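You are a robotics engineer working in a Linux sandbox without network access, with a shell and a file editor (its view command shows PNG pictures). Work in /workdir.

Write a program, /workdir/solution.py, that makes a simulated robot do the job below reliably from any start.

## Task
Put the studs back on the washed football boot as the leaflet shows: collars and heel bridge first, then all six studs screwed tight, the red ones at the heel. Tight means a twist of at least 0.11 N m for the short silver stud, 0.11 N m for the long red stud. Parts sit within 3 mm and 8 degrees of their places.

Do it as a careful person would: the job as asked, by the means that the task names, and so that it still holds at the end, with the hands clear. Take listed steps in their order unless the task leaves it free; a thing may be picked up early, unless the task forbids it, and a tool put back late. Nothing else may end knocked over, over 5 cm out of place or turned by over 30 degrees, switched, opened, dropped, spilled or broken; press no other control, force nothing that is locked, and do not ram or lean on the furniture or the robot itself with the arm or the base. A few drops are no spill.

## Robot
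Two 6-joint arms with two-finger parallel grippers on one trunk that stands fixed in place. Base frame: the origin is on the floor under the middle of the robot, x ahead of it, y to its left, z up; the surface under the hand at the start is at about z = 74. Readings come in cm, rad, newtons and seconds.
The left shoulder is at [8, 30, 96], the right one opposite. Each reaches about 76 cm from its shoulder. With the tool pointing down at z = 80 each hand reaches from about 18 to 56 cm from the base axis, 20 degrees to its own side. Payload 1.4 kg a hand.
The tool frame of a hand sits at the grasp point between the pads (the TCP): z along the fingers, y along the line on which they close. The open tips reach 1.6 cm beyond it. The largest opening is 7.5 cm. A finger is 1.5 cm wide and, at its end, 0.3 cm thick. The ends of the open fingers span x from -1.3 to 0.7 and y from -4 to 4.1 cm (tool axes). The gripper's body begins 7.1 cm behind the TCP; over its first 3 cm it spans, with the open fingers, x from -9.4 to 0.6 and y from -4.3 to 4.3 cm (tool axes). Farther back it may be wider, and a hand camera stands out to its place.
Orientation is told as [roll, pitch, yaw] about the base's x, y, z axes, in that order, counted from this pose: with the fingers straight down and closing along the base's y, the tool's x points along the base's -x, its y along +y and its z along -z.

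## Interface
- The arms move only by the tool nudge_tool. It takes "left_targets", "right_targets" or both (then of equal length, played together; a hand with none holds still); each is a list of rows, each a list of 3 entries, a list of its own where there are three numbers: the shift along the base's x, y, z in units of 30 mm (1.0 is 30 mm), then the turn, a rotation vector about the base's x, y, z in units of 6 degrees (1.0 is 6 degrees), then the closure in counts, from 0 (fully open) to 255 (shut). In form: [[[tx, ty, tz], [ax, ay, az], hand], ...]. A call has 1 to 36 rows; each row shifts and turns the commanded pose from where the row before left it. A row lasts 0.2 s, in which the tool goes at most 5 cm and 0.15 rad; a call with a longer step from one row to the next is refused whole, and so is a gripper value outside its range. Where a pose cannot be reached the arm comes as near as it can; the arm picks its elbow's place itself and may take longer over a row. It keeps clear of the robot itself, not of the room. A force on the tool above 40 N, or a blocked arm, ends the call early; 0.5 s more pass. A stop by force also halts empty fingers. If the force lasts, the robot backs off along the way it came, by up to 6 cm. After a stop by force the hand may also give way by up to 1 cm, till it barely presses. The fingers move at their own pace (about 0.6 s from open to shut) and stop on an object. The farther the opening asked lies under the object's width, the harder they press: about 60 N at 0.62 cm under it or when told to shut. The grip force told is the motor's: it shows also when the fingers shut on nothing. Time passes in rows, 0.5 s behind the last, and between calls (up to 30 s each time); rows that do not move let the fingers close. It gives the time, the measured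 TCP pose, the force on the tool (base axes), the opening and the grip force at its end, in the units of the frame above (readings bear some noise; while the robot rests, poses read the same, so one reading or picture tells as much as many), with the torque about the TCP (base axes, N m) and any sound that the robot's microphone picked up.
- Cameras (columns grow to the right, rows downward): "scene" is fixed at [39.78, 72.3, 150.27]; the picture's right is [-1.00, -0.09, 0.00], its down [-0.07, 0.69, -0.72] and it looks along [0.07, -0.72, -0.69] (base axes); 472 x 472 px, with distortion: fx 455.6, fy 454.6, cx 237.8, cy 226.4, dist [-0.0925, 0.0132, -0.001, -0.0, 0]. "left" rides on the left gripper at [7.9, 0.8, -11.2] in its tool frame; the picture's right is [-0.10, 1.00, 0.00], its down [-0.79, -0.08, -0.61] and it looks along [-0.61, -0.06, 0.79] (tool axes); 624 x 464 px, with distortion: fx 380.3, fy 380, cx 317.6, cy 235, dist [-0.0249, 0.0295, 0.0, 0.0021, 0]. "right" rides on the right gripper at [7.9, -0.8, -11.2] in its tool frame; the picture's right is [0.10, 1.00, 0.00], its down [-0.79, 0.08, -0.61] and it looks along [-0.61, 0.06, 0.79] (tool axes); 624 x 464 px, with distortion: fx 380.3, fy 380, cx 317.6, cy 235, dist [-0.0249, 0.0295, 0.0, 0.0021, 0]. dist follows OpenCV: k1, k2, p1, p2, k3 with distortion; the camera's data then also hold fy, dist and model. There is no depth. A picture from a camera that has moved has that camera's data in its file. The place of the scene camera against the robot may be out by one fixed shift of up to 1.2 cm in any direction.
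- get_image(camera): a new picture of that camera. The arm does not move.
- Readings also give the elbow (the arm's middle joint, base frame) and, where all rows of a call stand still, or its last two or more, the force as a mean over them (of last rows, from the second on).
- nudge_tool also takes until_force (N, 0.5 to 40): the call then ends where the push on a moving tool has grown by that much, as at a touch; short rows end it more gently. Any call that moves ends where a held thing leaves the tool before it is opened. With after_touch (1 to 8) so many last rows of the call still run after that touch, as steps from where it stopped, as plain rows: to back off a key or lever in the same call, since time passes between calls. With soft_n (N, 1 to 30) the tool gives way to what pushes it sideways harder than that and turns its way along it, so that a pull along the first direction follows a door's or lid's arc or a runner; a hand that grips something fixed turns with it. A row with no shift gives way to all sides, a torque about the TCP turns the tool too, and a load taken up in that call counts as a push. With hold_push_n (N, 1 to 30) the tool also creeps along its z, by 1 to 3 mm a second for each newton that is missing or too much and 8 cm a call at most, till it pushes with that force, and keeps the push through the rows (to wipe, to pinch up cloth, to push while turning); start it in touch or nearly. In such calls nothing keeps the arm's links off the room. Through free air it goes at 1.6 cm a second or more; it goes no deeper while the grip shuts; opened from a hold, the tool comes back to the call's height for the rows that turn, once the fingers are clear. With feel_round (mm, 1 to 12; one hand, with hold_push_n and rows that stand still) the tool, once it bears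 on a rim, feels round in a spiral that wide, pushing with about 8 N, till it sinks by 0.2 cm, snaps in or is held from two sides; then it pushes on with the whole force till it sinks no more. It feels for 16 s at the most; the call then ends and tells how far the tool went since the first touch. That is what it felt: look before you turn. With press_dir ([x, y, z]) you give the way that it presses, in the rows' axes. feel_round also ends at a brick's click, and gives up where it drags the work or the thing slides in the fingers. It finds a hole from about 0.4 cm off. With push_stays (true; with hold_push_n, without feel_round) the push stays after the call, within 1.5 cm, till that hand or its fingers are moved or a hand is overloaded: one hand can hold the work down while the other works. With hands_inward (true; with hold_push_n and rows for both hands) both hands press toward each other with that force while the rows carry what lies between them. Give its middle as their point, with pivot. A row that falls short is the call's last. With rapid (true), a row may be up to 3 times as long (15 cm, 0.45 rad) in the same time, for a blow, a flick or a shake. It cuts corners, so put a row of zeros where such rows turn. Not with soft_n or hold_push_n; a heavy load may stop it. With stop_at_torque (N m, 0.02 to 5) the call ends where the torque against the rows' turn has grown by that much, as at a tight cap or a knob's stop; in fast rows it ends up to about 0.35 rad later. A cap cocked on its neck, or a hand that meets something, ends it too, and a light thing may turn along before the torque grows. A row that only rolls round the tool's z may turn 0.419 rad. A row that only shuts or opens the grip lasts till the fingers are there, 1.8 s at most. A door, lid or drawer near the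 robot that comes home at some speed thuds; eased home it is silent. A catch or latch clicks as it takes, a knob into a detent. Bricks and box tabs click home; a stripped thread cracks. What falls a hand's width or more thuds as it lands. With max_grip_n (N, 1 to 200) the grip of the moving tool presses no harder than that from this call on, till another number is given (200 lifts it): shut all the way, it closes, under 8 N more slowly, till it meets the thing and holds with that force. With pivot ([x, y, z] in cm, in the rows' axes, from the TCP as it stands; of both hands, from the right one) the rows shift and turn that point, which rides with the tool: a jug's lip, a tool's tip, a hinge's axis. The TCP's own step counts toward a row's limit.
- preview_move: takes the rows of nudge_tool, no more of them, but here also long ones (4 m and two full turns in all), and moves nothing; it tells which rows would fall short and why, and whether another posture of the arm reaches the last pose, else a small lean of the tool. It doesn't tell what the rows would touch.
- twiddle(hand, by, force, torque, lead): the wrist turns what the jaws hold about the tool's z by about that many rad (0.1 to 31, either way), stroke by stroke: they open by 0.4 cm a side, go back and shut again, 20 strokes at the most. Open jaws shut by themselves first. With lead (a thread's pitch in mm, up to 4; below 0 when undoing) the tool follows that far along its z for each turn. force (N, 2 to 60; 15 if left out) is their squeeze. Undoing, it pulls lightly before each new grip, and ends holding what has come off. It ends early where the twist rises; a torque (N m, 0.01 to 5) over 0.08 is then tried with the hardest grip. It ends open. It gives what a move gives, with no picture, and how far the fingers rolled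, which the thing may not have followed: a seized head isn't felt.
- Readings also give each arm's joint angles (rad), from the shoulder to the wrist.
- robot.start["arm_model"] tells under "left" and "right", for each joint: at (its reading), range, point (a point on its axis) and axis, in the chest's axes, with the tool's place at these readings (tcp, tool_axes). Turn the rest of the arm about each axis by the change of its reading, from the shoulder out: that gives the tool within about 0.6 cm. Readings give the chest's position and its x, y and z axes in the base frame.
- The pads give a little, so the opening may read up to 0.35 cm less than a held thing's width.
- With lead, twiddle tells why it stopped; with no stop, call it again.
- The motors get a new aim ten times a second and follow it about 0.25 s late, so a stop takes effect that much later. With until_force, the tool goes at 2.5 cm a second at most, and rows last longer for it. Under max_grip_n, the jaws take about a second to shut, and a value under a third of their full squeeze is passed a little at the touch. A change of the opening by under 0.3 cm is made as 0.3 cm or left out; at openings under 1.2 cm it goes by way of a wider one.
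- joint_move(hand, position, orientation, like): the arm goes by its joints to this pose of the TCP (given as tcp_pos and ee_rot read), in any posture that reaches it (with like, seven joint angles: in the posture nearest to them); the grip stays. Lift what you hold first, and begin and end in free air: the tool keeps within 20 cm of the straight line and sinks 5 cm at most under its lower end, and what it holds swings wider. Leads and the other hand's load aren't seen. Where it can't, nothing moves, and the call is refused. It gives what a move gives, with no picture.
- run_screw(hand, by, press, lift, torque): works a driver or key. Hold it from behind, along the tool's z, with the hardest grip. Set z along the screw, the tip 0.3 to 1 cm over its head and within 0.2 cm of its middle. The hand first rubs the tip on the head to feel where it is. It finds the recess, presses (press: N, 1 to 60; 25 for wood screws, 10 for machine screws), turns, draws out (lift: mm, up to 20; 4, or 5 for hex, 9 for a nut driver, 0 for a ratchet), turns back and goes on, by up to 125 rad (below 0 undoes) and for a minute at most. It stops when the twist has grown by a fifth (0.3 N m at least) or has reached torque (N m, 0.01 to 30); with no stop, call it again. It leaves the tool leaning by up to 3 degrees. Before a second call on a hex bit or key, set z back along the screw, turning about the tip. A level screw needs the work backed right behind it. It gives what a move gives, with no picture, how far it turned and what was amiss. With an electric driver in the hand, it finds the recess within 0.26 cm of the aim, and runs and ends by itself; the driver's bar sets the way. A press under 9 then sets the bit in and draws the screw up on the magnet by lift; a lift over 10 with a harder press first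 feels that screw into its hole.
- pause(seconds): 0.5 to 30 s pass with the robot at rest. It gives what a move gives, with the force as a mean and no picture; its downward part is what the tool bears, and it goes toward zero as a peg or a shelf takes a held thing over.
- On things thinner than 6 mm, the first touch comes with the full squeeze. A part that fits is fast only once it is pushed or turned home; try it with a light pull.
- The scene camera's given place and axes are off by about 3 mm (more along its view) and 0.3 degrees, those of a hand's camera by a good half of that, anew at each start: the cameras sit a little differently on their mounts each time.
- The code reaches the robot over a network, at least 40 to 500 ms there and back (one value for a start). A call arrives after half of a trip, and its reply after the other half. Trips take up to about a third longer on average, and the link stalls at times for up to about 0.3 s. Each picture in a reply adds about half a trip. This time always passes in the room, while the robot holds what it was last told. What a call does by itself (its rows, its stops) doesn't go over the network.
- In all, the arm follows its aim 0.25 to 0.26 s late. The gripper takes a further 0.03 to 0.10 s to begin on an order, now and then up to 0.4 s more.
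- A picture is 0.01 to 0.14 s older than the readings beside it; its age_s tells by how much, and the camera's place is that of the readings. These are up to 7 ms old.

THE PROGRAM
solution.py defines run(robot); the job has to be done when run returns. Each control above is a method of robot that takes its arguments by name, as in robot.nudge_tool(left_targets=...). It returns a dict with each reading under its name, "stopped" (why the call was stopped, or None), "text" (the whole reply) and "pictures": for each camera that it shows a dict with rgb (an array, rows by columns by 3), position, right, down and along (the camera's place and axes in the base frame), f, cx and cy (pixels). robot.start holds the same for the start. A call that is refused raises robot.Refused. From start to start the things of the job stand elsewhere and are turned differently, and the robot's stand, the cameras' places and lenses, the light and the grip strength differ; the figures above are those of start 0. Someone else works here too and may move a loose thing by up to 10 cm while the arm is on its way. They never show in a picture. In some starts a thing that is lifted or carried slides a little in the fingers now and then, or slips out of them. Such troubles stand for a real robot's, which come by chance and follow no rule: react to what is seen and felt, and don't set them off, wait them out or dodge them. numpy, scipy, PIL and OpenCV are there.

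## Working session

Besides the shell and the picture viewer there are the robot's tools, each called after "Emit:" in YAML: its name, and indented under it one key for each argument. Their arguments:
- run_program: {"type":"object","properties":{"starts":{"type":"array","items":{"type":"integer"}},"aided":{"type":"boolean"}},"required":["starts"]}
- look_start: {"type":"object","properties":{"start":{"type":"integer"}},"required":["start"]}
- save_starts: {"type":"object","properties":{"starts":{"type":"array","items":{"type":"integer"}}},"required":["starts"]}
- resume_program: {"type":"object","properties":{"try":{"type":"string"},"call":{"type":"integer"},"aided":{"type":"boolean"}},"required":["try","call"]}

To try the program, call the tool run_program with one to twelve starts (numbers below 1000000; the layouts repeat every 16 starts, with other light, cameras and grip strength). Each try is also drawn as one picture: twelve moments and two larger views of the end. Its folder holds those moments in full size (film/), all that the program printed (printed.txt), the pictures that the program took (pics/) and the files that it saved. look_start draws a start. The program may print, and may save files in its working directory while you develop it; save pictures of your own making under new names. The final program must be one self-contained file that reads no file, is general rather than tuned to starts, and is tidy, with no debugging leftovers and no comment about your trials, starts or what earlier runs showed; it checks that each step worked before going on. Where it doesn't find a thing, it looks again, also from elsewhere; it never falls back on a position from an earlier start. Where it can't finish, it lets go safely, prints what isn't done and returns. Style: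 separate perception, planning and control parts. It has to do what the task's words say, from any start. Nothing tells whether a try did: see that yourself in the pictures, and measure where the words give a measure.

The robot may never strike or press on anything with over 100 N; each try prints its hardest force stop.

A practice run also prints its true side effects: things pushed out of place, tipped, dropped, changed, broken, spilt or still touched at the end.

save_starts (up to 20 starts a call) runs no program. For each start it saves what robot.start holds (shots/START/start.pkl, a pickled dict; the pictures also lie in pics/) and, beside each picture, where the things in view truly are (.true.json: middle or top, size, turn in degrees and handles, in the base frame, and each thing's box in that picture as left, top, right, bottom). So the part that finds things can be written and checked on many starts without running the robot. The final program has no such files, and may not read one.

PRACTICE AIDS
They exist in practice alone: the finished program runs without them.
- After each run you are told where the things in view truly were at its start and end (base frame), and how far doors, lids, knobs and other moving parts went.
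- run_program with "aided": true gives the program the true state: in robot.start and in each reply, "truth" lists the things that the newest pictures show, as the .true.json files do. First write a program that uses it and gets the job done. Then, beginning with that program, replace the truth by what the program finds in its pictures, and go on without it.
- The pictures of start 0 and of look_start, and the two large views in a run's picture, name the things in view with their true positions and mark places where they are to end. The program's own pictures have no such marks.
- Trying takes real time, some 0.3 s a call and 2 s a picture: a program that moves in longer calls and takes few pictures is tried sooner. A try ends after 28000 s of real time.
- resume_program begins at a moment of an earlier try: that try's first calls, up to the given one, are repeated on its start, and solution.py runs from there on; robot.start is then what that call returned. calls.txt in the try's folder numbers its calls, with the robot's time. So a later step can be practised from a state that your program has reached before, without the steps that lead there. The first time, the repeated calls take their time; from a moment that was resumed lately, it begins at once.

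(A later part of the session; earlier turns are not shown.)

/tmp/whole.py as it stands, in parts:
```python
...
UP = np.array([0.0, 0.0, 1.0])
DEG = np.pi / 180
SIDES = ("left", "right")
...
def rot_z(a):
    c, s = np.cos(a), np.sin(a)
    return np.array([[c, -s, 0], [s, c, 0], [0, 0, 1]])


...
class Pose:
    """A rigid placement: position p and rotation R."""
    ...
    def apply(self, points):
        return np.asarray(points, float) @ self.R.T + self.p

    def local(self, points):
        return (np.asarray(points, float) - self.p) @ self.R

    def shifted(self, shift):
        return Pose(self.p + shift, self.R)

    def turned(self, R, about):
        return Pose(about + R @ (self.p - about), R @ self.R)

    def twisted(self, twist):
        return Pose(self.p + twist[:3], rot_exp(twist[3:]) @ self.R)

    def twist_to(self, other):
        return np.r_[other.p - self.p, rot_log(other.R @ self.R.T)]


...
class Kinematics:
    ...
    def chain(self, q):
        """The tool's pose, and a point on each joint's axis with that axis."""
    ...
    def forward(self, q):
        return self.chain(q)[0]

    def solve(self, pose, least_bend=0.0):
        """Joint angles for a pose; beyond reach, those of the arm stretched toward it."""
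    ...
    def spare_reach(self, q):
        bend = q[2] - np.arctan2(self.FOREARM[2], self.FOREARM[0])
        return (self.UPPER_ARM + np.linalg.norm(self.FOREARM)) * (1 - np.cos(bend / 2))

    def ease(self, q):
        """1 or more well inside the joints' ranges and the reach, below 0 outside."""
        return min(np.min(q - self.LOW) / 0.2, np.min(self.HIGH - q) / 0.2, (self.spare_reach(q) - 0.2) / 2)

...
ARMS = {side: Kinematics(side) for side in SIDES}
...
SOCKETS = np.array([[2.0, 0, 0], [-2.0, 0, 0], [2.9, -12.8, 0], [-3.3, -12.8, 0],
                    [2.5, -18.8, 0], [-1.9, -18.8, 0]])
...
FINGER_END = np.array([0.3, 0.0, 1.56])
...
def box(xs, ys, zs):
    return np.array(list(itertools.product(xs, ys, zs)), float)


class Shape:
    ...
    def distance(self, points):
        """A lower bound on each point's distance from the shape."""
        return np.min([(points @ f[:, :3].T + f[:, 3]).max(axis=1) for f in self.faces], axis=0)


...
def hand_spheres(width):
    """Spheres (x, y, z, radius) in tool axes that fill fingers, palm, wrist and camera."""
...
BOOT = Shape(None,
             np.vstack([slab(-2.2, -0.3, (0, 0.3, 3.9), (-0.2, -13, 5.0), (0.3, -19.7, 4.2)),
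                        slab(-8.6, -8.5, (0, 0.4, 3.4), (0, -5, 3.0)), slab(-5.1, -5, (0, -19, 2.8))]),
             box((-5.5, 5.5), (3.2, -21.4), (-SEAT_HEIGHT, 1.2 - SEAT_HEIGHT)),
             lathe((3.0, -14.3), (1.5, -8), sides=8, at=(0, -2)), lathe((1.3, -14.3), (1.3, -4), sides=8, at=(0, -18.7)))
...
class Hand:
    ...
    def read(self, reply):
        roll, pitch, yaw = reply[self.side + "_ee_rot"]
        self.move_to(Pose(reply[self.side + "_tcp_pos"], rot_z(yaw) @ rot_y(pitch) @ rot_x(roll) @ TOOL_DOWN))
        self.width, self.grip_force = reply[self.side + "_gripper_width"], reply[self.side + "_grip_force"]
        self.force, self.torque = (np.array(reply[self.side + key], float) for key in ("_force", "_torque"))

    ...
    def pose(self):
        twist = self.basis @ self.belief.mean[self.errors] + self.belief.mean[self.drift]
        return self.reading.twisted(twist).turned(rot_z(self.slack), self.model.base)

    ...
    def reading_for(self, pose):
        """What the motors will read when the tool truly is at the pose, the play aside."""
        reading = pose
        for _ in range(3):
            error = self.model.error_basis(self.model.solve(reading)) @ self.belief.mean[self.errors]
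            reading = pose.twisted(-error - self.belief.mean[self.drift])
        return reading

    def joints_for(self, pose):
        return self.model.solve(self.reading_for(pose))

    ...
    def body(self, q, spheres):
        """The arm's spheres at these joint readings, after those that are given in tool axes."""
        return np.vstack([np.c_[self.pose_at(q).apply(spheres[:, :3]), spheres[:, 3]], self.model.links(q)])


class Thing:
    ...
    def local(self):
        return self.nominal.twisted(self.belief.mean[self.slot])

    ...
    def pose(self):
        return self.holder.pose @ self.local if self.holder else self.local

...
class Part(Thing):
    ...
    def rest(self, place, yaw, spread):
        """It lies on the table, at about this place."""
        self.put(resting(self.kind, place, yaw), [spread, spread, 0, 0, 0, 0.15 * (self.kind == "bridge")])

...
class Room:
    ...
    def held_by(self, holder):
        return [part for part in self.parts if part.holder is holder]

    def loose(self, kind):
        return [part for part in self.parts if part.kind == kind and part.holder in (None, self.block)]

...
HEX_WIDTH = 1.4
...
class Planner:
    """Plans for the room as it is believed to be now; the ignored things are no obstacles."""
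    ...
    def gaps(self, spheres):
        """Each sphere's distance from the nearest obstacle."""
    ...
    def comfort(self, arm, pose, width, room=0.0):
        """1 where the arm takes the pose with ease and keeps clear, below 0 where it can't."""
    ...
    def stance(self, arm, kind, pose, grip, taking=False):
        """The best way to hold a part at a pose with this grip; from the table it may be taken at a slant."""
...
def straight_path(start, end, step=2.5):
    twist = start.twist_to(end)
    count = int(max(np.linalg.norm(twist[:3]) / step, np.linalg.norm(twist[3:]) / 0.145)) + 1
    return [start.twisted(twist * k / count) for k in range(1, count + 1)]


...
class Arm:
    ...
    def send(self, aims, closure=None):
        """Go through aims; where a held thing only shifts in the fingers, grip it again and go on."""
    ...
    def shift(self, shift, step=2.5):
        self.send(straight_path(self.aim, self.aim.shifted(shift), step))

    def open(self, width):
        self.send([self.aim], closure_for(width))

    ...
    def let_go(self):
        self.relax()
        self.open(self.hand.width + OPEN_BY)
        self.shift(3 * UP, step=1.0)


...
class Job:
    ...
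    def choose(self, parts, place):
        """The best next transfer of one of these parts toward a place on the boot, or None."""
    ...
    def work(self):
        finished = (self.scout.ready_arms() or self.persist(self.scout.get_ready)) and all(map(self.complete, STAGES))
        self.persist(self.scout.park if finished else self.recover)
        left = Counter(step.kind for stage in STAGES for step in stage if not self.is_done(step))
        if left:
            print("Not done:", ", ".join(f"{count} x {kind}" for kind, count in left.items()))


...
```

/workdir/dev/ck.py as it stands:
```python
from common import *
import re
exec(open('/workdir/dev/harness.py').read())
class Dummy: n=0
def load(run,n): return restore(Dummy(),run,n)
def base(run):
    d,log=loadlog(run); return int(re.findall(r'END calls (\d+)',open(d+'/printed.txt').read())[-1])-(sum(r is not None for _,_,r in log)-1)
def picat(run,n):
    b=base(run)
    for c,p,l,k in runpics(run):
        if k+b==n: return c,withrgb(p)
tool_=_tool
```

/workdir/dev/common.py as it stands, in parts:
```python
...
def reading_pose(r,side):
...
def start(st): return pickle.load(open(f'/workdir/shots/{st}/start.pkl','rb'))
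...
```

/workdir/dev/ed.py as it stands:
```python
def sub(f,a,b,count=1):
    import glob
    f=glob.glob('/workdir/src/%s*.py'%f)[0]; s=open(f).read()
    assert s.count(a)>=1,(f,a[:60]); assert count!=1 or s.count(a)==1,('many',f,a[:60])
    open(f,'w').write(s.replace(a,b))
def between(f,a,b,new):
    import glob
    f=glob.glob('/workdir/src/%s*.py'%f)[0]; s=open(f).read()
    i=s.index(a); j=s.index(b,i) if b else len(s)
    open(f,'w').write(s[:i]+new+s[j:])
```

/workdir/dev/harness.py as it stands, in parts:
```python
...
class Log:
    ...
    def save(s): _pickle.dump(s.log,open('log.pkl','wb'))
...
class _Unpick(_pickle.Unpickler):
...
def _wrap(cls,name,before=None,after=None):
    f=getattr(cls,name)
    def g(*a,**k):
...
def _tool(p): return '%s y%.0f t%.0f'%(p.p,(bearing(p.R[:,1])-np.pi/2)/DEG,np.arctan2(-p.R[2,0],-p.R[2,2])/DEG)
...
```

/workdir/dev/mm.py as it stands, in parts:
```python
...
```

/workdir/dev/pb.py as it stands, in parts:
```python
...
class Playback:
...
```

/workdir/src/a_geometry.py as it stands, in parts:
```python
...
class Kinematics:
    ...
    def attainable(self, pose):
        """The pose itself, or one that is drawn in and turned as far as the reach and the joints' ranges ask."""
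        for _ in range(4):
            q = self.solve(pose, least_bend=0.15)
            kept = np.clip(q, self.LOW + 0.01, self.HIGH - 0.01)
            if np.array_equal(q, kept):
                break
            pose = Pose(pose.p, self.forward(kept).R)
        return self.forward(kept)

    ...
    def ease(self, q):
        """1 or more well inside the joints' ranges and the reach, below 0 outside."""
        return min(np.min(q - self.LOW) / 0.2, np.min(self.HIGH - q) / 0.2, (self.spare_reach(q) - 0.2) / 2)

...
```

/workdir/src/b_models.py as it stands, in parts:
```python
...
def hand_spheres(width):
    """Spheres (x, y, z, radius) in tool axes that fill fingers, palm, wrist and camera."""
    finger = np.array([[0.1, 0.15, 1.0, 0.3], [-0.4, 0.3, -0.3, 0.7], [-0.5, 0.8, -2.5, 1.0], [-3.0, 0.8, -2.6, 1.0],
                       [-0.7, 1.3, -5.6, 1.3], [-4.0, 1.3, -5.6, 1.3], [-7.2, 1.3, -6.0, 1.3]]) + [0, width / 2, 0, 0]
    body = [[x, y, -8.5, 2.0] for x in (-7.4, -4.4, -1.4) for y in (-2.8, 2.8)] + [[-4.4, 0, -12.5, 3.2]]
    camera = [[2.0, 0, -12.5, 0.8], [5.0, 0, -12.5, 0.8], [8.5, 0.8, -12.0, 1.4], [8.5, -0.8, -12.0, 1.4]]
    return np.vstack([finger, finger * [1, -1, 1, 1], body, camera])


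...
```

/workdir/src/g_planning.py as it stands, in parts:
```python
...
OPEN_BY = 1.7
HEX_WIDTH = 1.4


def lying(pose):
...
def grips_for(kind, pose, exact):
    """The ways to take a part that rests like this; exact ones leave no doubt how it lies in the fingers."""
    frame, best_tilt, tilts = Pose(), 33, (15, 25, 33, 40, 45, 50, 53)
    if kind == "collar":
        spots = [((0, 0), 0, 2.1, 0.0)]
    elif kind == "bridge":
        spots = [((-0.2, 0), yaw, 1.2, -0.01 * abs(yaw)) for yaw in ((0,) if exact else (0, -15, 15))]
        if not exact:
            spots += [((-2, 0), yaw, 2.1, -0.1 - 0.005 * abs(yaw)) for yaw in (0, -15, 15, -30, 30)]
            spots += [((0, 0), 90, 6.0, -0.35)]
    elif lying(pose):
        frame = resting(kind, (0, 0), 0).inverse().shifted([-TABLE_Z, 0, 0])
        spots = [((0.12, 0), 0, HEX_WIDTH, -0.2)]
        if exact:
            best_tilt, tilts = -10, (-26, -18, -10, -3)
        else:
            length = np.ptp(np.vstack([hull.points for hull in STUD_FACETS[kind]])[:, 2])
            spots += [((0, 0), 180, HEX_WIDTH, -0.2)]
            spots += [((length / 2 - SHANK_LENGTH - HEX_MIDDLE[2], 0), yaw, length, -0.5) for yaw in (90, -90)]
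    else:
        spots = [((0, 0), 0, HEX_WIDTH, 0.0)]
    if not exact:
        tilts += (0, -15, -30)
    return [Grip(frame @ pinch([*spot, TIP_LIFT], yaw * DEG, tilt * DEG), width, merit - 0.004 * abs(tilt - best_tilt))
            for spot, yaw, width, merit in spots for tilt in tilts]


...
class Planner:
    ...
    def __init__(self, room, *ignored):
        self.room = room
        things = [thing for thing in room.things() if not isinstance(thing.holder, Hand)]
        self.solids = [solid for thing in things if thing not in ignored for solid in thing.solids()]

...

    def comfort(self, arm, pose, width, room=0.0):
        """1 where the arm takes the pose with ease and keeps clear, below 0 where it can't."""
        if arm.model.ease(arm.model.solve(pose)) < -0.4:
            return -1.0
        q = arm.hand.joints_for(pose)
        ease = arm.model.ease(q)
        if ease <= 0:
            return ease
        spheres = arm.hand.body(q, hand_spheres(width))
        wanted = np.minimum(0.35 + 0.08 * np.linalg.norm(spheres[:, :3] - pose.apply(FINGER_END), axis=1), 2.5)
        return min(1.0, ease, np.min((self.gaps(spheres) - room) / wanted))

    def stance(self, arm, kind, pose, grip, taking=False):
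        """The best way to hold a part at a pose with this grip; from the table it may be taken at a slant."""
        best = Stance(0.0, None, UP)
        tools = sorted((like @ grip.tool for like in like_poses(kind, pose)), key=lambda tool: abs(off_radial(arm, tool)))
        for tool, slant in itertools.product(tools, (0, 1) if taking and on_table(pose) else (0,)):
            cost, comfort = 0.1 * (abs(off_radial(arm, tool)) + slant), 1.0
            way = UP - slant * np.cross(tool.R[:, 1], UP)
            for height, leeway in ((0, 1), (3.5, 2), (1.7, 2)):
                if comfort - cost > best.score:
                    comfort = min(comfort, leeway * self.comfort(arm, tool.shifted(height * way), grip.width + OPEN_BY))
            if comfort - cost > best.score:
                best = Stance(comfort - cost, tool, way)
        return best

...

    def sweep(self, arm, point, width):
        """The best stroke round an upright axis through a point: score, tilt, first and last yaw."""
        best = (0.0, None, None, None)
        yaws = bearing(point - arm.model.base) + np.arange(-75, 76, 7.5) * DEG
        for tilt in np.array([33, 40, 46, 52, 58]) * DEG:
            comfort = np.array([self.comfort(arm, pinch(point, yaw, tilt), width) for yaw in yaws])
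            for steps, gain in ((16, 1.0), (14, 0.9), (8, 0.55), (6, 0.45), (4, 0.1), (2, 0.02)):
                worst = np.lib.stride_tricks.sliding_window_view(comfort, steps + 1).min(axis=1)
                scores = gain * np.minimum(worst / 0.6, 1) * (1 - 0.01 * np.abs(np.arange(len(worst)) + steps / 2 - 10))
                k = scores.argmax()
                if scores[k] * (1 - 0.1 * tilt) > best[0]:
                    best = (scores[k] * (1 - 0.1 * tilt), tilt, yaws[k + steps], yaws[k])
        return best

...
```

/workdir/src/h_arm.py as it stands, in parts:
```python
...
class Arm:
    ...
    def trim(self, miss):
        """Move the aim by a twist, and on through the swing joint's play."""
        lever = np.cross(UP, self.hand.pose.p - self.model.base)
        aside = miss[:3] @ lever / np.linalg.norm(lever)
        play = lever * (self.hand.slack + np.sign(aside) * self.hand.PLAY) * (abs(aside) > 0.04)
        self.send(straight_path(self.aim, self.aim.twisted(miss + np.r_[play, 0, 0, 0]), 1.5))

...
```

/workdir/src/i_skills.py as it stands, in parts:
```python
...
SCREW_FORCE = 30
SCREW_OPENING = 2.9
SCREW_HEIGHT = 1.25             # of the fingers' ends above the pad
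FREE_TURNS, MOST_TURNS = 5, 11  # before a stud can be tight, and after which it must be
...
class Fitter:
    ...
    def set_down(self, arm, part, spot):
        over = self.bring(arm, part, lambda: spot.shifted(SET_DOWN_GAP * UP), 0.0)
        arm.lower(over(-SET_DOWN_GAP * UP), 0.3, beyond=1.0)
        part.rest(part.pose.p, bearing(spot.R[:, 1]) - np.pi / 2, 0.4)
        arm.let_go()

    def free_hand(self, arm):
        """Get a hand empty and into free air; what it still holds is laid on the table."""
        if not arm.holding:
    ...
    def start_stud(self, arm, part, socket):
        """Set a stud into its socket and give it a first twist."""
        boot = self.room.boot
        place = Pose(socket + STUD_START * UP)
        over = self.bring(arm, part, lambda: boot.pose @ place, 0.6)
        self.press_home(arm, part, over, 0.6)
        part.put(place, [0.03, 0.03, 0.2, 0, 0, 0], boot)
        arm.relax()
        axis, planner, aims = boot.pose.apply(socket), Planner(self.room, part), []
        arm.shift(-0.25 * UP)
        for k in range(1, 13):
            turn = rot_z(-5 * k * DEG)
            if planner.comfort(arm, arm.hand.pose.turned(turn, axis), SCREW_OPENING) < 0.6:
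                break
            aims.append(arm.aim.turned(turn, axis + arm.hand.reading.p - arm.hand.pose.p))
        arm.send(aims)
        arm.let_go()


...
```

```bash
cd /workdir/dev; cat > t45.py <<'EOF'
from common import *
m=ARMS['left']
def near(q):
    tool,P,A=m.chain(np.array(q)); S=hand_spheres(3.0); W=tool.apply(S[:,:3])
    a,b=P[2],P[3]; t=np.clip((W-a)@(b-a)/((b-a)@(b-a)),0,1); d=np.linalg.norm(W-(a+t[:,None]*(b-a)),axis=1)-S[:,3]
    k=d.argmin(); return d[k],S[k],t[k]
for q in ([-0.42,1.05,0.44,1.27,-0.6,1.06],[-0.42,0.96,0.6,1.21,-0.58,1.05],[0,0,1.9,1.3,0,0],[0,0,1.9,1.5,0,0]): print(q,near(q),m.chain(np.array(q))[1][2:5].round(1).tolist(),m.forward(np.array(q)).p)
# survey: large wrist pitch in past runs and its lag
rows=[]
for d in sorted(glob.glob('/workdir/runs/0[23]*_start*')):
    try: log=pickle.load(open(d+'/log.pkl','rb'))
    except Exception: continue
    if 'left_tcp_pos' not in log[0][2]: continue
    aim={s:reading_pose(log[0][2],s) for s in SIDES}
    if log[0][2]['time_s']>1: continue
    for n,(name,kw,r) in enumerate(log):
        if name!='nudge_tool': continue
        for s in SIDES:
            if s+'_targets' not in kw: continue
            for row in kw[s+'_targets']: aim[s]=aim[s].twisted(np.r_[np.array(row[0])*3,np.array(row[1])*6*DEG])
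            p=reading_pose(r,s); qa,q=ARMS[s].solve(aim[s]),ARMS[s].solve(p)
            if qa[3]>1.1: rows.append((*qa,*(q-qa)))
            if r['stopped'] or 'out of reach' in r['text']: aim[s]=p
R=np.array(rows); np.save('/tmp/R.npy',R); print(len(R))
for lo in (1.1,1.2,1.27,1.32,1.38,1.44):
  for r0,r1 in ((0,0.2),(0.2,0.6),(0.6,0.9),(0.9,2)):
    k=(R[:,3]>=lo)&(R[:,3]<lo+0.07)&(np.abs(R[:,5])>=r0)&(np.abs(R[:,5])<r1)
    if k.any(): print(lo,(r0,r1),k.sum(),'lag q3 med %.3f min %.3f'%(np.median(R[k,9]),R[k,9].min()),'maxq3 %.2f'%(R[k,3]+R[k,9]).max())
EOF
python t45.py; python - <<'EOF'
import pickle
s=pickle.load(open('/workdir/shots/0/start.pkl','rb'))
print([j['range'] for j in s['arm_model']['left']['joints']] if 'joints' in s['arm_model']['left'] else s['arm_model']['left'])
EOF
```

```text
[-0.42, 1.05, 0.44, 1.27, -0.6, 1.06] (np.float64(7.861967002357335), array([ -4.4,   0. , -12.5,   3.2]), np.float64(1.0)) [[28.7, 19.8, 109.1], [50.6, 10.1, 117.1], [53.1, 9.0, 110.2]] [54.15  1.68 94.67]
[-0.42, 0.96, 0.6, 1.21, -0.58, 1.05] (np.float64(7.892703288626708), array([ -4.4,   0. , -12.5,   3.2]), np.float64(1.0)) [[27.6, 20.4, 111.1], [49.9, 10.4, 117.4], [52.3, 9.3, 110.5]] [53.37  2.36 94.8 ]
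[0, 0, 1.9, 1.3, 0, 0] (np.float64(8.335000000000008), array([ -4.4,   0. , -12.5,   3.2]), np.float64(1.0)) [[8.0, 30.0, 122.4], [33.1, 30.0, 120.2], [32.7, 30.0, 112.8]] [27.33 30.   96.42]
[0, 0, 1.9, 1.5, 0, 0] (np.float64(8.169938384907184), array([ -4.4,   0. , -12.5,   3.2]), np.float64(0.9229143193672906)) [[8.0, 30.0, 122.4], [33.1, 30.0, 120.2], [31.2, 30.0, 113.0]] [22.73 30.   98.04]
2214
1.1 (0, 0.2) 63 lag q3 med 0.000 min -0.033 maxq3 1.18
1.1 (0.2, 0.6) 6 lag q3 med -0.002 min -0.009 maxq3 1.17
1.1 (0.6, 0.9) 13 lag q3 med -0.006 min -0.048 maxq3 1.15
1.1 (0.9, 2) 1044 lag q3 med -0.005 min -0.043 maxq3 1.19
1.2 (0, 0.2) 45 lag q3 med -0.001 min -0.019 maxq3 1.28
1.2 (0.2, 0.6) 38 lag q3 med 0.006 min -0.003 maxq3 1.27
1.2 (0.6, 0.9) 8 lag q3 med -0.002 min -0.026 maxq3 1.24
1.2 (0.9, 2) 279 lag q3 med -0.008 min -0.061 maxq3 1.28
1.27 (0, 0.2) 188 lag q3 med -0.002 min -0.834 maxq3 1.34
1.27 (0.2, 0.6) 10 lag q3 med -0.003 min -0.013 maxq3 1.32
1.27 (0.6, 0.9) 6 lag q3 med -0.013 min -0.056 maxq3 1.34
1.27 (0.9, 2) 48 lag q3 med -0.004 min -0.054 maxq3 1.35
1.32 (0, 0.2) 255 lag q3 med -0.002 min -0.834 maxq3 1.40
1.32 (0.2, 0.6) 10 lag q3 med 0.002 min -0.005 maxq3 1.42
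1.32 (0.6, 0.9) 6 lag q3 med -0.008 min -0.059 maxq3 1.37
1.32 (0.9, 2) 35 lag q3 med -0.010 min -0.110 maxq3 1.38
1.38 (0, 0.2) 70 lag q3 med -0.004 min -0.013 maxq3 1.44
1.38 (0.2, 0.6) 10 lag q3 med -0.006 min -0.200 maxq3 1.44
1.38 (0.6, 0.9) 1 lag q3 med 0.004 min 0.004 maxq3 1.43
1.38 (0.9, 2) 13 lag q3 med -0.009 min -0.145 maxq3 1.46
1.44 (0, 0.2) 1 lag q3 med -0.004 min -0.004 maxq3 1.44
1.44 (0.2, 0.6) 8 lag q3 med -0.010 min -0.197 maxq3 1.48
1.44 (0.6, 0.9) 3 lag q3 med -0.050 min -0.146 maxq3 1.46
1.44 (0.9, 2) 12 lag q3 med -0.104 min -0.194 maxq3 1.47
{'at': [-0.00279, 0.47316, 0.0, 1.62438, 1.04947, 1.57568, -0.00227], 'range': [[-2.58309, 3.01942], [-1.53589, 2.05949], [0.0, 0.0], [0.03491, 3.05433], [-1.53589, 1.53589], [0.03491, 3.10669], [-2.05949, 2.05949]], 'point': [[6.0, 30.0, -4.09], [8.0, 30.0, 0.0], [8.0, 30.0, 0.0], [20.03, 30.04, 23.5], [44.23, 30.11, 16.37], [48.14, 30.12, 8.95], [44.17, 30.13, 5.44]], 'axis': [[0.0, 0.0, -1.0], [-0.0028, 1.0, 0.0], [0.0, 0.0, 0.0], [-0.0028, 1.0, 0.0], [-0.0028, 1.0, 0.0], [1.0, 0.0028, -0.0055], [0.0055, -0.0048, 1.0]], 'slides': [False, False, False, False, False, False, False], 'tcp': [39.69, 30.19, -7.64], 'tool_axes': [[-1.0, -0.0006, 0.0055], [-0.0006, 1.0, 0.0048], [-0.0055, 0.0048, -1.0]]}
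```

```bash
cd /workdir/dev; cat > t45.py <<'EOF'
from common import *
rows=[]
for d in sorted(glob.glob('/workdir/runs/0[23]*_start*')):
    try: log=pickle.load(open(d+'/log.pkl','rb'))
    except Exception: continue
    if 'left_tcp_pos' not in log[0][2]: continue
    aim={s:reading_pose(log[0][2],s) for s in SIDES}
    if log[0][2]['time_s']>1: continue
    for n,(name,kw,r) in enumerate(log):
        if name!='nudge_tool': continue
        for s in SIDES:
            if s+'_targets' not in kw: continue
            for row in kw[s+'_targets']: aim[s]=aim[s].twisted(np.r_[np.array(row[0])*3,np.array(row[1])*6*DEG])
            p=reading_pose(r,s); qa,q=ARMS[s].solve(aim[s]),ARMS[s].solve(p); t=aim[s].twist_to(p); Z=rot_z(-q[0])
            if qa[2]<1.0 and not r['stopped'] and r[s+'_grip_force']<3: rows.append((*qa,*(q-qa),*(Z@t[:3]),*(Z@t[3:]/DEG),*(Z@r[s+'_force']),int(d[14:17]),int(d.split('start')[1]),n))
            if r['stopped'] or 'out of reach' in r['text']: aim[s]=p
R=np.array(rows); print(len(R))
for lo in np.arange(0.2,1,0.07):
    k=(R[:,2]>=lo)&(R[:,2]<lo+0.07)
    if k.any(): print('%.2f'%lo,k.sum(),'lag',np.median(R[k,12:15],0),'max',np.abs(R[k,12:15]).max(0),'pitchlag med %.1f max %.1f'%(np.median(R[k,16]),np.abs(R[k,16]).max()),'F rad med %.0f max %.0f'%(np.median(np.abs(R[k,18])),np.abs(R[k,18]).max()))
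for r in R[(R[:,2]<0.62)][:40]: print(r[-3:].astype(int),r[:6],r[12:15],'%.1f'%r[16],r[18:21].round(0))
EOF
python t45.py
```

```text
2256
0.34 25 lag [1.6  0.07 0.27] max [5.14 0.83 3.56] pitchlag med -4.7 max 14.3 F rad med 5 max 29
0.41 7 lag [-0.06 -0.02  0.1 ] max [0.22 0.08 0.38] pitchlag med -0.2 max 0.6 F rad med 8 max 9
0.48 20 lag [-0.06  0.08  0.07] max [0.27 0.32 0.44] pitchlag med -0.0 max 0.8 F rad med 7 max 12
0.55 55 lag [-0.03  0.04  0.09] max [0.57 0.37 1.63] pitchlag med -0.2 max 2.3 F rad med 7 max 15
0.62 42 lag [-0.01 -0.01  0.1 ] max [0.47 0.23 1.06] pitchlag med -0.1 max 1.7 F rad med 8 max 15
0.69 126 lag [-0.08  0.04  0.1 ] max [0.69 0.29 0.75] pitchlag med -0.0 max 1.4 F rad med 7 max 15
0.76 802 lag [-0.05  0.07  0.09] max [0.51 0.44 1.17] pitchlag med -0.0 max 1.4 F rad med 4 max 16
0.83 595 lag [-0.05  0.06  0.09] max [0.45 0.43 0.97] pitchlag med -0.1 max 2.0 F rad med 5 max 15
0.90 401 lag [0.02 0.07 0.12] max [0.69 0.42 1.44] pitchlag med -0.0 max 2.0 F rad med 7 max 16
0.97 183 lag [-0.09  0.1   0.06] max [0.61 0.37 1.33] pitchlag med -0.1 max 1.5 F rad med 6 max 14
[ 25 101 420] [ 0.63  1.12  0.37  1.5  -0.63  1.07] [2.74 0.11 1.82] -8.6 [-4. -1. -2.]
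[ 25 103 178] [-0.04  1.32  0.6   0.97 -0.9   1.27] [-0.03 -0.15  0.11] -0.0 [-10.  -1.   0.]
[ 25 103 180] [-0.04  1.37  0.58  0.95 -0.9   1.28] [-0.06 -0.15  0.04] 0.2 [-8. -0.  1.]
[ 25 103 181] [-0.04  1.39  0.59  0.92 -0.9   1.28] [-0.05 -0.12  0.06] -0.2 [-13.  -1.   2.]
[ 25 103 183] [-0.04  1.4   0.59  0.9  -0.9   1.27] [-0.01 -0.14  0.09] -0.3 [-4. -2.  1.]
[ 25 103 787] [ 0.73  1.    0.6   1.14 -0.53  0.89] [-0.03  0.02  0.03] -0.6 [-3. -1. -2.]
[ 25 103 788] [ 0.73  1.15  0.37  1.5  -0.53  0.89] [2.62 0.33 2.41] -8.9 [6. 1. 5.]
[ 25 103 790] [ 0.79  0.98  0.55  1.22 -0.73  1.1 ] [-0.   -0.12 -0.12] 0.1 [-5. -1. -2.]
[ 25 103 910] [ 0.78  0.96  0.6   1.17 -0.73  1.1 ] [ 0.13  0.1  -0.03] -0.1 [-5. -1. -2.]
[ 25  96 254] [ 0.41  1.03  0.44  1.32 -0.44  0.89] [-0.06 -0.02  0.32] -0.0 [-2.  0. -0.]
[ 25  96 255] [ 0.49  1.03  0.46  1.33 -0.73  1.11] [ 0.01 -0.07  0.01] -0.2 [8. 0. 1.]
[ 25  96 257] [ 0.16  0.98  0.57  1.25  0.75 -1.04] [0.04 0.01 0.25] -0.2 [11. -0.  3.]
[ 25  96 367] [ 0.49  1.    0.56  1.27 -0.73  1.11] [-0.05 -0.03  0.27] -0.1 [-12.  -0.  -3.]
[ 25  96 400] [ 0.53  1.05  0.43  1.2  -0.51  0.8 ] [-0.03 -0.02  0.1 ] 0.2 [ 0. -1. -0.]
[ 25  96 401] [ 0.63  1.04  0.57  1.12 -0.93  1.06] [ 0.1  -0.27  0.14] -0.2 [10.  1.  1.]
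[ 25  96 682] [ 0.57  0.98  0.49  1.44 -0.51  1.11] [ 0.14 -0.    0.11] -0.2 [9. 1. 2.]
[ 25  96 684] [ 0.37  0.94  0.57  1.39  0.53 -1.05] [0.05 0.37 0.05] 0.4 [-8.  0. -2.]
[ 25  96 854] [ 0.73  1.03  0.6   0.78 -0.53  0.56] [-0.26 -0.04  0.13] 0.5 [ 0. -1.  0.]
[ 25  96 857] [-0.22  1.02  0.55  1.2  -0.89  1.12] [-0.02 -0.2   0.24] -0.0 [-8. -1. -2.]
[ 25  96 859] [-0.6   1.    0.59  1.16  0.81 -0.98] [-0.01 -0.02  0.16] -0.2 [-11.   2.  -2.]
[ 25  96 980] [-0.22  1.01  0.59  1.17 -0.89  1.12] [ 0.26 -0.12  0.14] -0.8 [ 3. -1.  0.]
[ 27 104 299] [ 0.59  0.91  0.62  1.32 -0.57  1.01] [-0.15  0.01  0.16] -0.3 [-7. -1. -3.]
[ 27 104 438] [ 0.67  1.09  0.4   1.29 -0.54  0.9 ] [-0.25  0.03 -0.55] 0.6 [ 5. -0.  0.]
[ 27 104 439] [ 0.67  1.15  0.37  1.5  -0.54  0.9 ] [1.86 0.83 0.92] -5.6 [-6.  2.  1.]
[ 27 104 441] [ 0.74  0.95  0.61  1.2  -0.77  1.06] [-0.09 -0.02  0.03] -0.1 [11.  1.  3.]
[ 27 104 848] [ 0.86  1.05  0.59  0.78 -0.51  0.48] [-0.21 -0.17 -0.22] 0.3 [14.  2.  2.]
[ 27 104 849] [ 0.86  1.18  0.37  1.4  -0.51  0.48] [3.21 0.01 2.21] -10.5 [ 5. -0.  4.]
[ 27 104 990] [ 0.91  1.09  0.46  1.02 -0.54  0.64] [-0.22  0.08 -0.1 ] -0.2 [2. 0. 1.]
[ 27 104 991] [ 0.91  1.18  0.37  1.5  -0.54  0.64] [-0.14 -0.09 -0.29] 0.3 [-3. -1. -1.]
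[ 27 110 374] [-0.42  1.05  0.49  1.33 -0.58  1.1 ] [-0.07  0.13  0.12] -0.5 [-4. -0.  0.]
[ 27 110 375] [-0.42  1.14  0.37  1.5  -0.58  1.1 ] [1.8  0.17 0.11] -5.1 [ 9.  0. -0.]
[ 27 110 513] [ 0.81  1.05  0.58  0.88 -0.53  0.54] [ 0.03 -0.17  0.18] -0.3 [11.  1.  2.]
[ 27 110 514] [ 0.81  1.18  0.37  1.47 -0.53  0.54] [ 5.14 -0.1   2.41] -14.3 [ 6. -2.  2.]
[ 27 110 650] [ 0.78  1.19  0.37  1.5  -0.54  1.04] [1.74 0.12 2.99] -7.2 [-7.  0.  4.]
[ 27 110 651] [ 0.78  1.2   0.37  1.5  -0.54  1.04] [1.87 0.13 3.56] -7.3 [2. 1. 8.]
[ 27 110 653] [ 0.82  0.97  0.53  1.34 -0.68  1.07] [ 0.02  0.07 -0.08] -0.0 [11.  1.  2.]
[ 27 110 655] [ 0.55  0.99  0.5   1.35  0.59 -1.1 ] [-0.01  0.17  0.13] 0.1 [-10.   1.  -2.]
[ 27 110 765] [ 0.82  0.97  0.56  1.3  -0.68  1.07] [ 0.05 -0.04  0.1 ] 0.1 [-4. -0. -1.]
[ 27  97 174] [ 0.06  1.31  0.59  0.25  0.22 -0.19] [-0.12  0.01 -0.71] 0.7 [-7.  0. -1.]
[ 27  97 181] [ 0.07  1.39  0.57  0.18  0.19 -0.16] [0.57 0.07 1.63] -2.3 [-9.  0.  2.]
```

```bash
cd /workdir/dev; cat > t46.py <<'EOF'
import os; os.environ['SRC']='/tmp/src_030'
exec(open("/workdir/dev/pb.py").read())
R=Log(Playback('030_97')); job=Job(R)
def after(r,arm,*a,**k):
    if R.n in (721,722,723,734,735,736,752,753):
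        P=Planner(job.room,*job.room.held_by(None)); S=hand_spheres(arm.hand.width); B=arm.hand.body(arm.hand.q,S); g=P.gaps(B); k=np.argsort(g)[:3]
        print(R.n,_tool(arm.hand.pose),'lag %.1f'%arm.lag,[(S[i].tolist() if i<len(S) else i,round(g[i],2)) for i in k])
        boot=job.room.boot.pose; C=boot.local(arm.hand.pose.apply(box((-9.4,),(-4.3,4.3),(-7.1,-10.1)))); print('   corners in boot frame',C.round(1).tolist(),BOOT.distance(C))
    if R.n>754: sys.exit()
_wrap(Arm,'play',after=after)
job.work()
EOF
python t46.py 2>&1 | tail -20; ls ../runs/030_start97/film | head -20
```

```text
Trouble: the left arm stopped: stopped in row 2 (left hand): the force on the tool passed its limit at 40 N (the readings are from after the stop); the commanded pose is now the measured one.
Trouble: the left arm stopped: stopped in row 6 (left hand): the force on the tool passed its limit at 40 N (the readings are from after the stop); the commanded pose is now the measured one.
Trouble: the left arm stopped: stopped in row 6 (left hand): the force on the tool passed its limit at 40 N (the readings are from after the stop); the commanded pose is now the measured one.
721 [48.99 -5.85 77.86] y56 t45 lag 0.6 [([-7.2, 2.85, -6.0, 1.3], np.float64(1.03)), ([-7.4, 2.8, -8.5, 2.0], np.float64(1.89)), ([-0.4, -1.85, -0.3, 0.7], np.float64(2.34))]
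   corners in boot frame [[4.5, -29.1, 0.3], [3.3, -30.9, 2.4], [-2.6, -24.2, 0.3], [-3.8, -26.0, 2.5]] [6.13 7.52 1.21 3.31]
722 [49.29 -5.53 77.63] y56 t47 lag 1.9 [([-7.2, 2.865, -6.0, 1.3], np.float64(0.84)), ([-7.4, 2.8, -8.5, 2.0], np.float64(1.77)), ([8.5, 0.8, -12.0, 1.4], np.float64(2.06))]
   corners in boot frame [[4.4, -29.1, 0.2], [3.2, -30.9, 2.2], [-2.7, -24.2, 0.1], [-3.9, -26.0, 2.2]] [6.1  7.52 1.23 3.4 ]
723 [49.32 -5.24 77.5 ] y56 t48 lag 3.0 [([-7.2, 2.865, -6.0, 1.3], np.float64(0.83)), ([8.5, -0.8, -12.0, 1.4], np.float64(1.68)), ([8.5, 0.8, -12.0, 1.4], np.float64(1.68))]
   corners in boot frame [[4.4, -29.0, 0.0], [3.2, -30.8, 2.0], [-2.7, -24.2, 0.0], [-4.0, -26.0, 2.0]] [5.97 7.44 1.22 3.43]
Trouble: something is in the way of the right hand.
734 [49.06 -5.75 78.46] y64 t41 lag 1.0 [([-7.2, 2.865, -6.0, 1.3], np.float64(0.51)), ([-7.4, 2.8, -8.5, 2.0], np.float64(1.3)), ([-4.0, 2.865, -5.6, 1.3], np.float64(2.87))]
   corners in boot frame [[5.1, -27.6, 0.7], [4.2, -29.4, 3.0], [-2.6, -23.9, 0.8], [-3.5, -25.7, 3.1]] [4.93 6.35 1.13 3.38]
735 [48.87 -5.68 78.38] y62 t42 lag 1.7 [([-7.2, 2.865, -6.0, 1.3], np.float64(0.44)), ([-7.4, 2.8, -8.5, 2.0], np.float64(1.24)), ([-0.4, -1.865, -0.3, 0.7], np.float64(2.78))]
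   corners in boot frame [[4.9, -27.9, 0.7], [4.0, -29.7, 2.9], [-2.6, -23.8, 0.8], [-3.5, -25.5, 3.0]] [5.05 6.52 1.09 3.33]
736 [48.76 -5.71 78.4 ] y61 t42 lag 2.2 [([-7.2, 2.865, -6.0, 1.3], np.float64(0.46)), ([-7.4, 2.8, -8.5, 2.0], np.float64(1.25)), ([-0.4, -1.865, -0.3, 0.7], np.float64(2.67))]
   corners in boot frame [[4.9, -28.0, 0.6], [4.0, -29.7, 2.9], [-2.6, -23.8, 0.8], [-3.5, -25.5, 3.1]] [5.14 6.6  1.12 3.37]
Trouble: something is in the way of the right hand.
753 [48.51 -6.41 75.55] y54 t38 lag -1.1 [([0.1, -1.6849999999999998, 1.0, 0.3], np.float64(0.38)), ([0.1, 1.6849999999999998, 1.0, 0.3], np.float64(0.44)), ([-0.5, -2.335, -2.5, 1.0], np.float64(0.78))]
   corners in boot frame [[5.0, -28.8, -2.3], [3.9, -30.3, 0.0], [-2.0, -23.7, -2.2], [-3.0, -25.2, 0.2]] [5.9  7.1  0.35 2.17]
Trouble: something is in the way of the right hand.
00_0s.png
01_46s.png
02_88s.png
03_149s.png
04_228s.png
05_360s.png
06_512s.png
07_633s.png
08_785s.png
09_1017s.png
10_1226s.png
11_1321s.png
```

View /workdir/runs/030_start97/film.png

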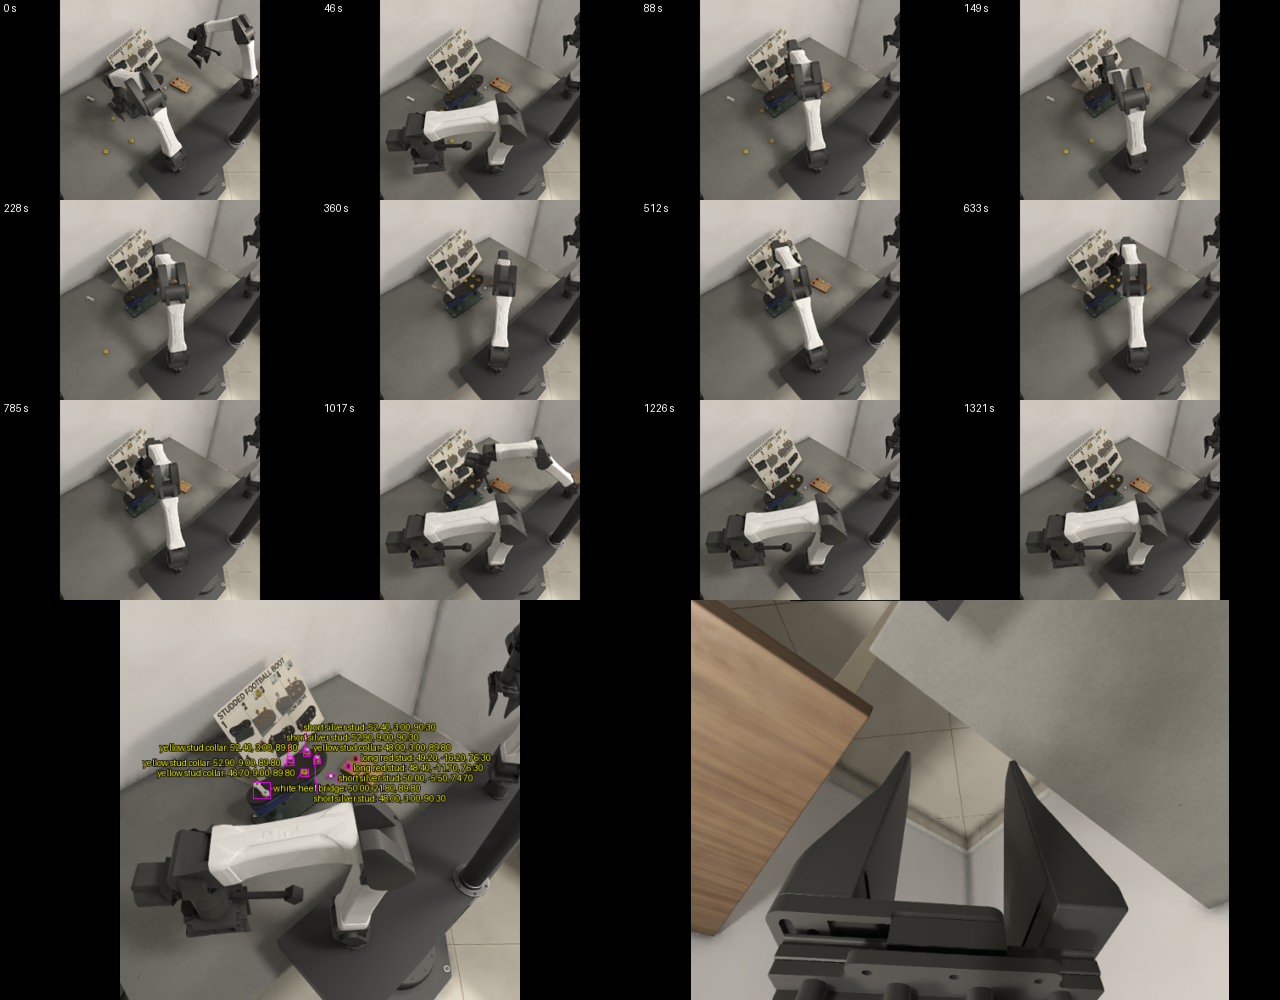

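```bash
cd /workdir/dev; cat > /tmp/e.py <<'EOF'
from ed import *
sub('a','q = self.solve(pose, least_bend=0.15)','q = self.solve(pose, least_bend=0.27)')
sub('a','(self.spare_reach(q) - 0.2) / 2)','(self.spare_reach(q) - 0.4) / 1.8)')
between('b','    finger = np.array([[0.1','    camera = [[','''    finger = np.array([[0.1, 0.15, 1.0, 0.3], [-0.4, 0.3, -0.3, 0.7], [-0.5, 0.8, -2.5, 1.0], [-3.0, 0.8, -2.6, 1.0],
                       [-0.7, 1.3, -5.6, 1.3], [-4.0, 1.3, -5.6, 1.3], [-7.2, 1.3, -6.0, 1.3], [-8.7, 0.6, -6.3, 0.7],
                       [-8.7, 2.1, -6.3, 0.7]]) + [0, width / 2, 0, 0]
    body = [[x, y, -8.5, 2.0] for x in (-7.4, -4.4, -1.4) for y in (-2.8, 2.8)] + [[-4.4, 0, -12.5, 3.2]]
    body += [[-8.5, y, -7.6, 1.0] for y in (-3.7, -1.3, 1.3, 3.7)]
''')
sub('g','''            spots += [((0, 0), 180, HEX_WIDTH, -0.2)]
''','''            spots = [((0, 0), side + yaw, HEX_WIDTH, -0.2 - 0.008 * abs(yaw)) for side in (0, 180) for yaw in (0, -12, 12, -24, 24)]
''')
sub('g','''    def sweep(self''','''    def first_twist(self, arm, axis):
        """Poses that turn the tool clockwise round an upright axis, as far as there is room."""
        poses = (arm.hand.pose.turned(rot_z(-k * 5 * DEG), axis) for k in range(13))
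        return list(itertools.takewhile(lambda pose: min(self.comfort(arm, pose.shifted(lift * UP), SCREW_OPENING)
                                                         for lift in (0, 2)) > 0.5, poses))

    def sweep(self''')
sub('g','''HEX_WIDTH = 1.4
''','''HEX_WIDTH = 1.4
SCREW_OPENING = 2.9
''')
sub('i','''SCREW_OPENING = 2.9
''','')
between('i','''        axis, planner, aims = boot''','''        arm.let_go()


class Wrench''','''        arm.shift(-0.25 * UP)
        offset = arm.aim.p - arm.hand.reading_for(arm.hand.pose).p
        poses = Planner(self.room, part).first_twist(arm, boot.pose.apply(socket))
        arm.send([arm.hand.reading_for(pose).shifted(offset) for pose in poses[1:]])
''')
sub('h','''        self.send(straight_path(self.aim, self.aim.twisted(miss + np.r_[play, 0, 0, 0]), 1.5))''',
'''        step = np.clip(np.linalg.norm(miss[:3]) / 3, 0.35, 1.5)
        self.send(straight_path(self.aim, self.aim.twisted(miss + np.r_[play, 0, 0, 0]), step))''')
EOF
PYTHONPATH=. python /tmp/e.py; cat > t47.py <<'EOF'
exec(open("/workdir/dev/ck.py").read())
job=load('030_97',714); room=job.room; part=room.loose('silver stud')[0]; place=Pose(SOCKETS[3]+1.5*UP)
for h in (50,56,62,68,74):
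    part.rest(room.boot.pose.p*[1,1,0]+[0.05,-27.25,0],h*DEG,0.3); t0=time.time(); r=job.choose([part],place)
    if not r: print(h,None); continue
    s=Planner(room,part).stance(r.arm,part.kind,part.pose,r.grip,True)
    print(h,'%.2f'%r.score,r.arm.side,_tool(s.tool),s.way,'%.2f'%s.score,r.goal.p,'%.1fs'%(time.time()-t0))
EOF
python t47.py
```

```text
50 0.13 right [48.64 -5.88 75.78] y62 t45 [0. 0. 1.] 0.47 [33.99 12.62 74.67] 23.5s
56 0.25 right [48.89 -5.83 75.83] y80 t40 [0. 0. 1.] 0.67 [33.76 24.67 74.67] 22.0s
62 0.40 right [48.96 -5.84 75.83] y86 t40 [0. 0. 1.] 0.82 [33.76 24.67 74.67] 21.8s
68 0.34 right [48.89 -5.83 75.83] y80 t40 [0. 0. 1.] 0.67 [33.99 12.62 74.67] 24.5s
74 0.49 right [48.96 -5.84 75.83] y86 t40 [0. 0. 1.] 0.82 [33.99 12.62 74.67] 25.1s
```

```bash
cd /workdir/dev; cat > /tmp/e.py <<'EOF'
from ed import *
sub('g','''        self.room = room
        things''','''        self.room, self.comforts = room, {}
        things''')
between('g','    def comfort(','    def stance','''    def comfort(self, arm, pose, width, room=0.0):
        """1 where the arm takes the pose with ease and keeps clear, below 0 where it can't."""
        key = (arm.side, pose.p.tobytes(), pose.R.tobytes(), width, room)
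        if key not in self.comforts:
            q = arm.model.solve(pose)
            q = arm.hand.joints_for(pose) if arm.model.ease(q) > -0.4 else q
            comfort = min(arm.model.ease(q), 1.0)
            if comfort > 0:
                spheres = arm.hand.body(q, hand_spheres(width))
                wanted = np.minimum(0.35 + 0.08 * np.linalg.norm(spheres[:, :3] - pose.apply(FINGER_END), axis=1), 2.5)
                comfort = min(comfort, np.min((self.gaps(spheres) - room) / wanted))
            self.comforts[key] = comfort
        return self.comforts[key]

''')
EOF
PYTHONPATH=. python /tmp/e.py; python t47.py; grep -n "refit" ../runs/030_start97/trace.txt | tail -9; python mm.py 4 0.6 030_97:730-763
```

```text
50 0.13 right [48.64 -5.88 75.78] y62 t45 [0. 0. 1.] 0.47 [33.99 12.62 74.67] 4.1s
56 0.25 right [48.89 -5.83 75.83] y80 t40 [0. 0. 1.] 0.67 [33.76 24.67 74.67] 3.9s
62 0.40 right [48.96 -5.84 75.83] y86 t40 [0. 0. 1.] 0.82 [33.76 24.67 74.67] 4.0s
68 0.34 right [48.89 -5.83 75.83] y80 t40 [0. 0. 1.] 0.67 [33.99 12.62 74.67] 4.1s
74 0.49 right [48.96 -5.84 75.83] y86 t40 [0. 0. 1.] 0.82 [33.99 12.62 74.67] 4.1s
336:717  refit True silver stud [48.93 -5.5  74.67] h57
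339:720  refit True silver stud [49.09 -5.7  74.67] h53
348:730  refit True silver stud [48.87 -5.7  74.67] h70
351:733  refit True silver stud [48.95 -5.66 74.67] h58
360:742  refit True silver stud [48.89 -5.67 74.67] h58
363:745  refit True silver stud [48.98 -5.69 74.67] h54
364:752  refit False silver stud [48.98 -5.69 74.67] h54
373:760  refit True silver stud [48.86 -5.74 74.67] h58
376:763  refit False silver stud [48.86 -5.74 74.67] h58
```

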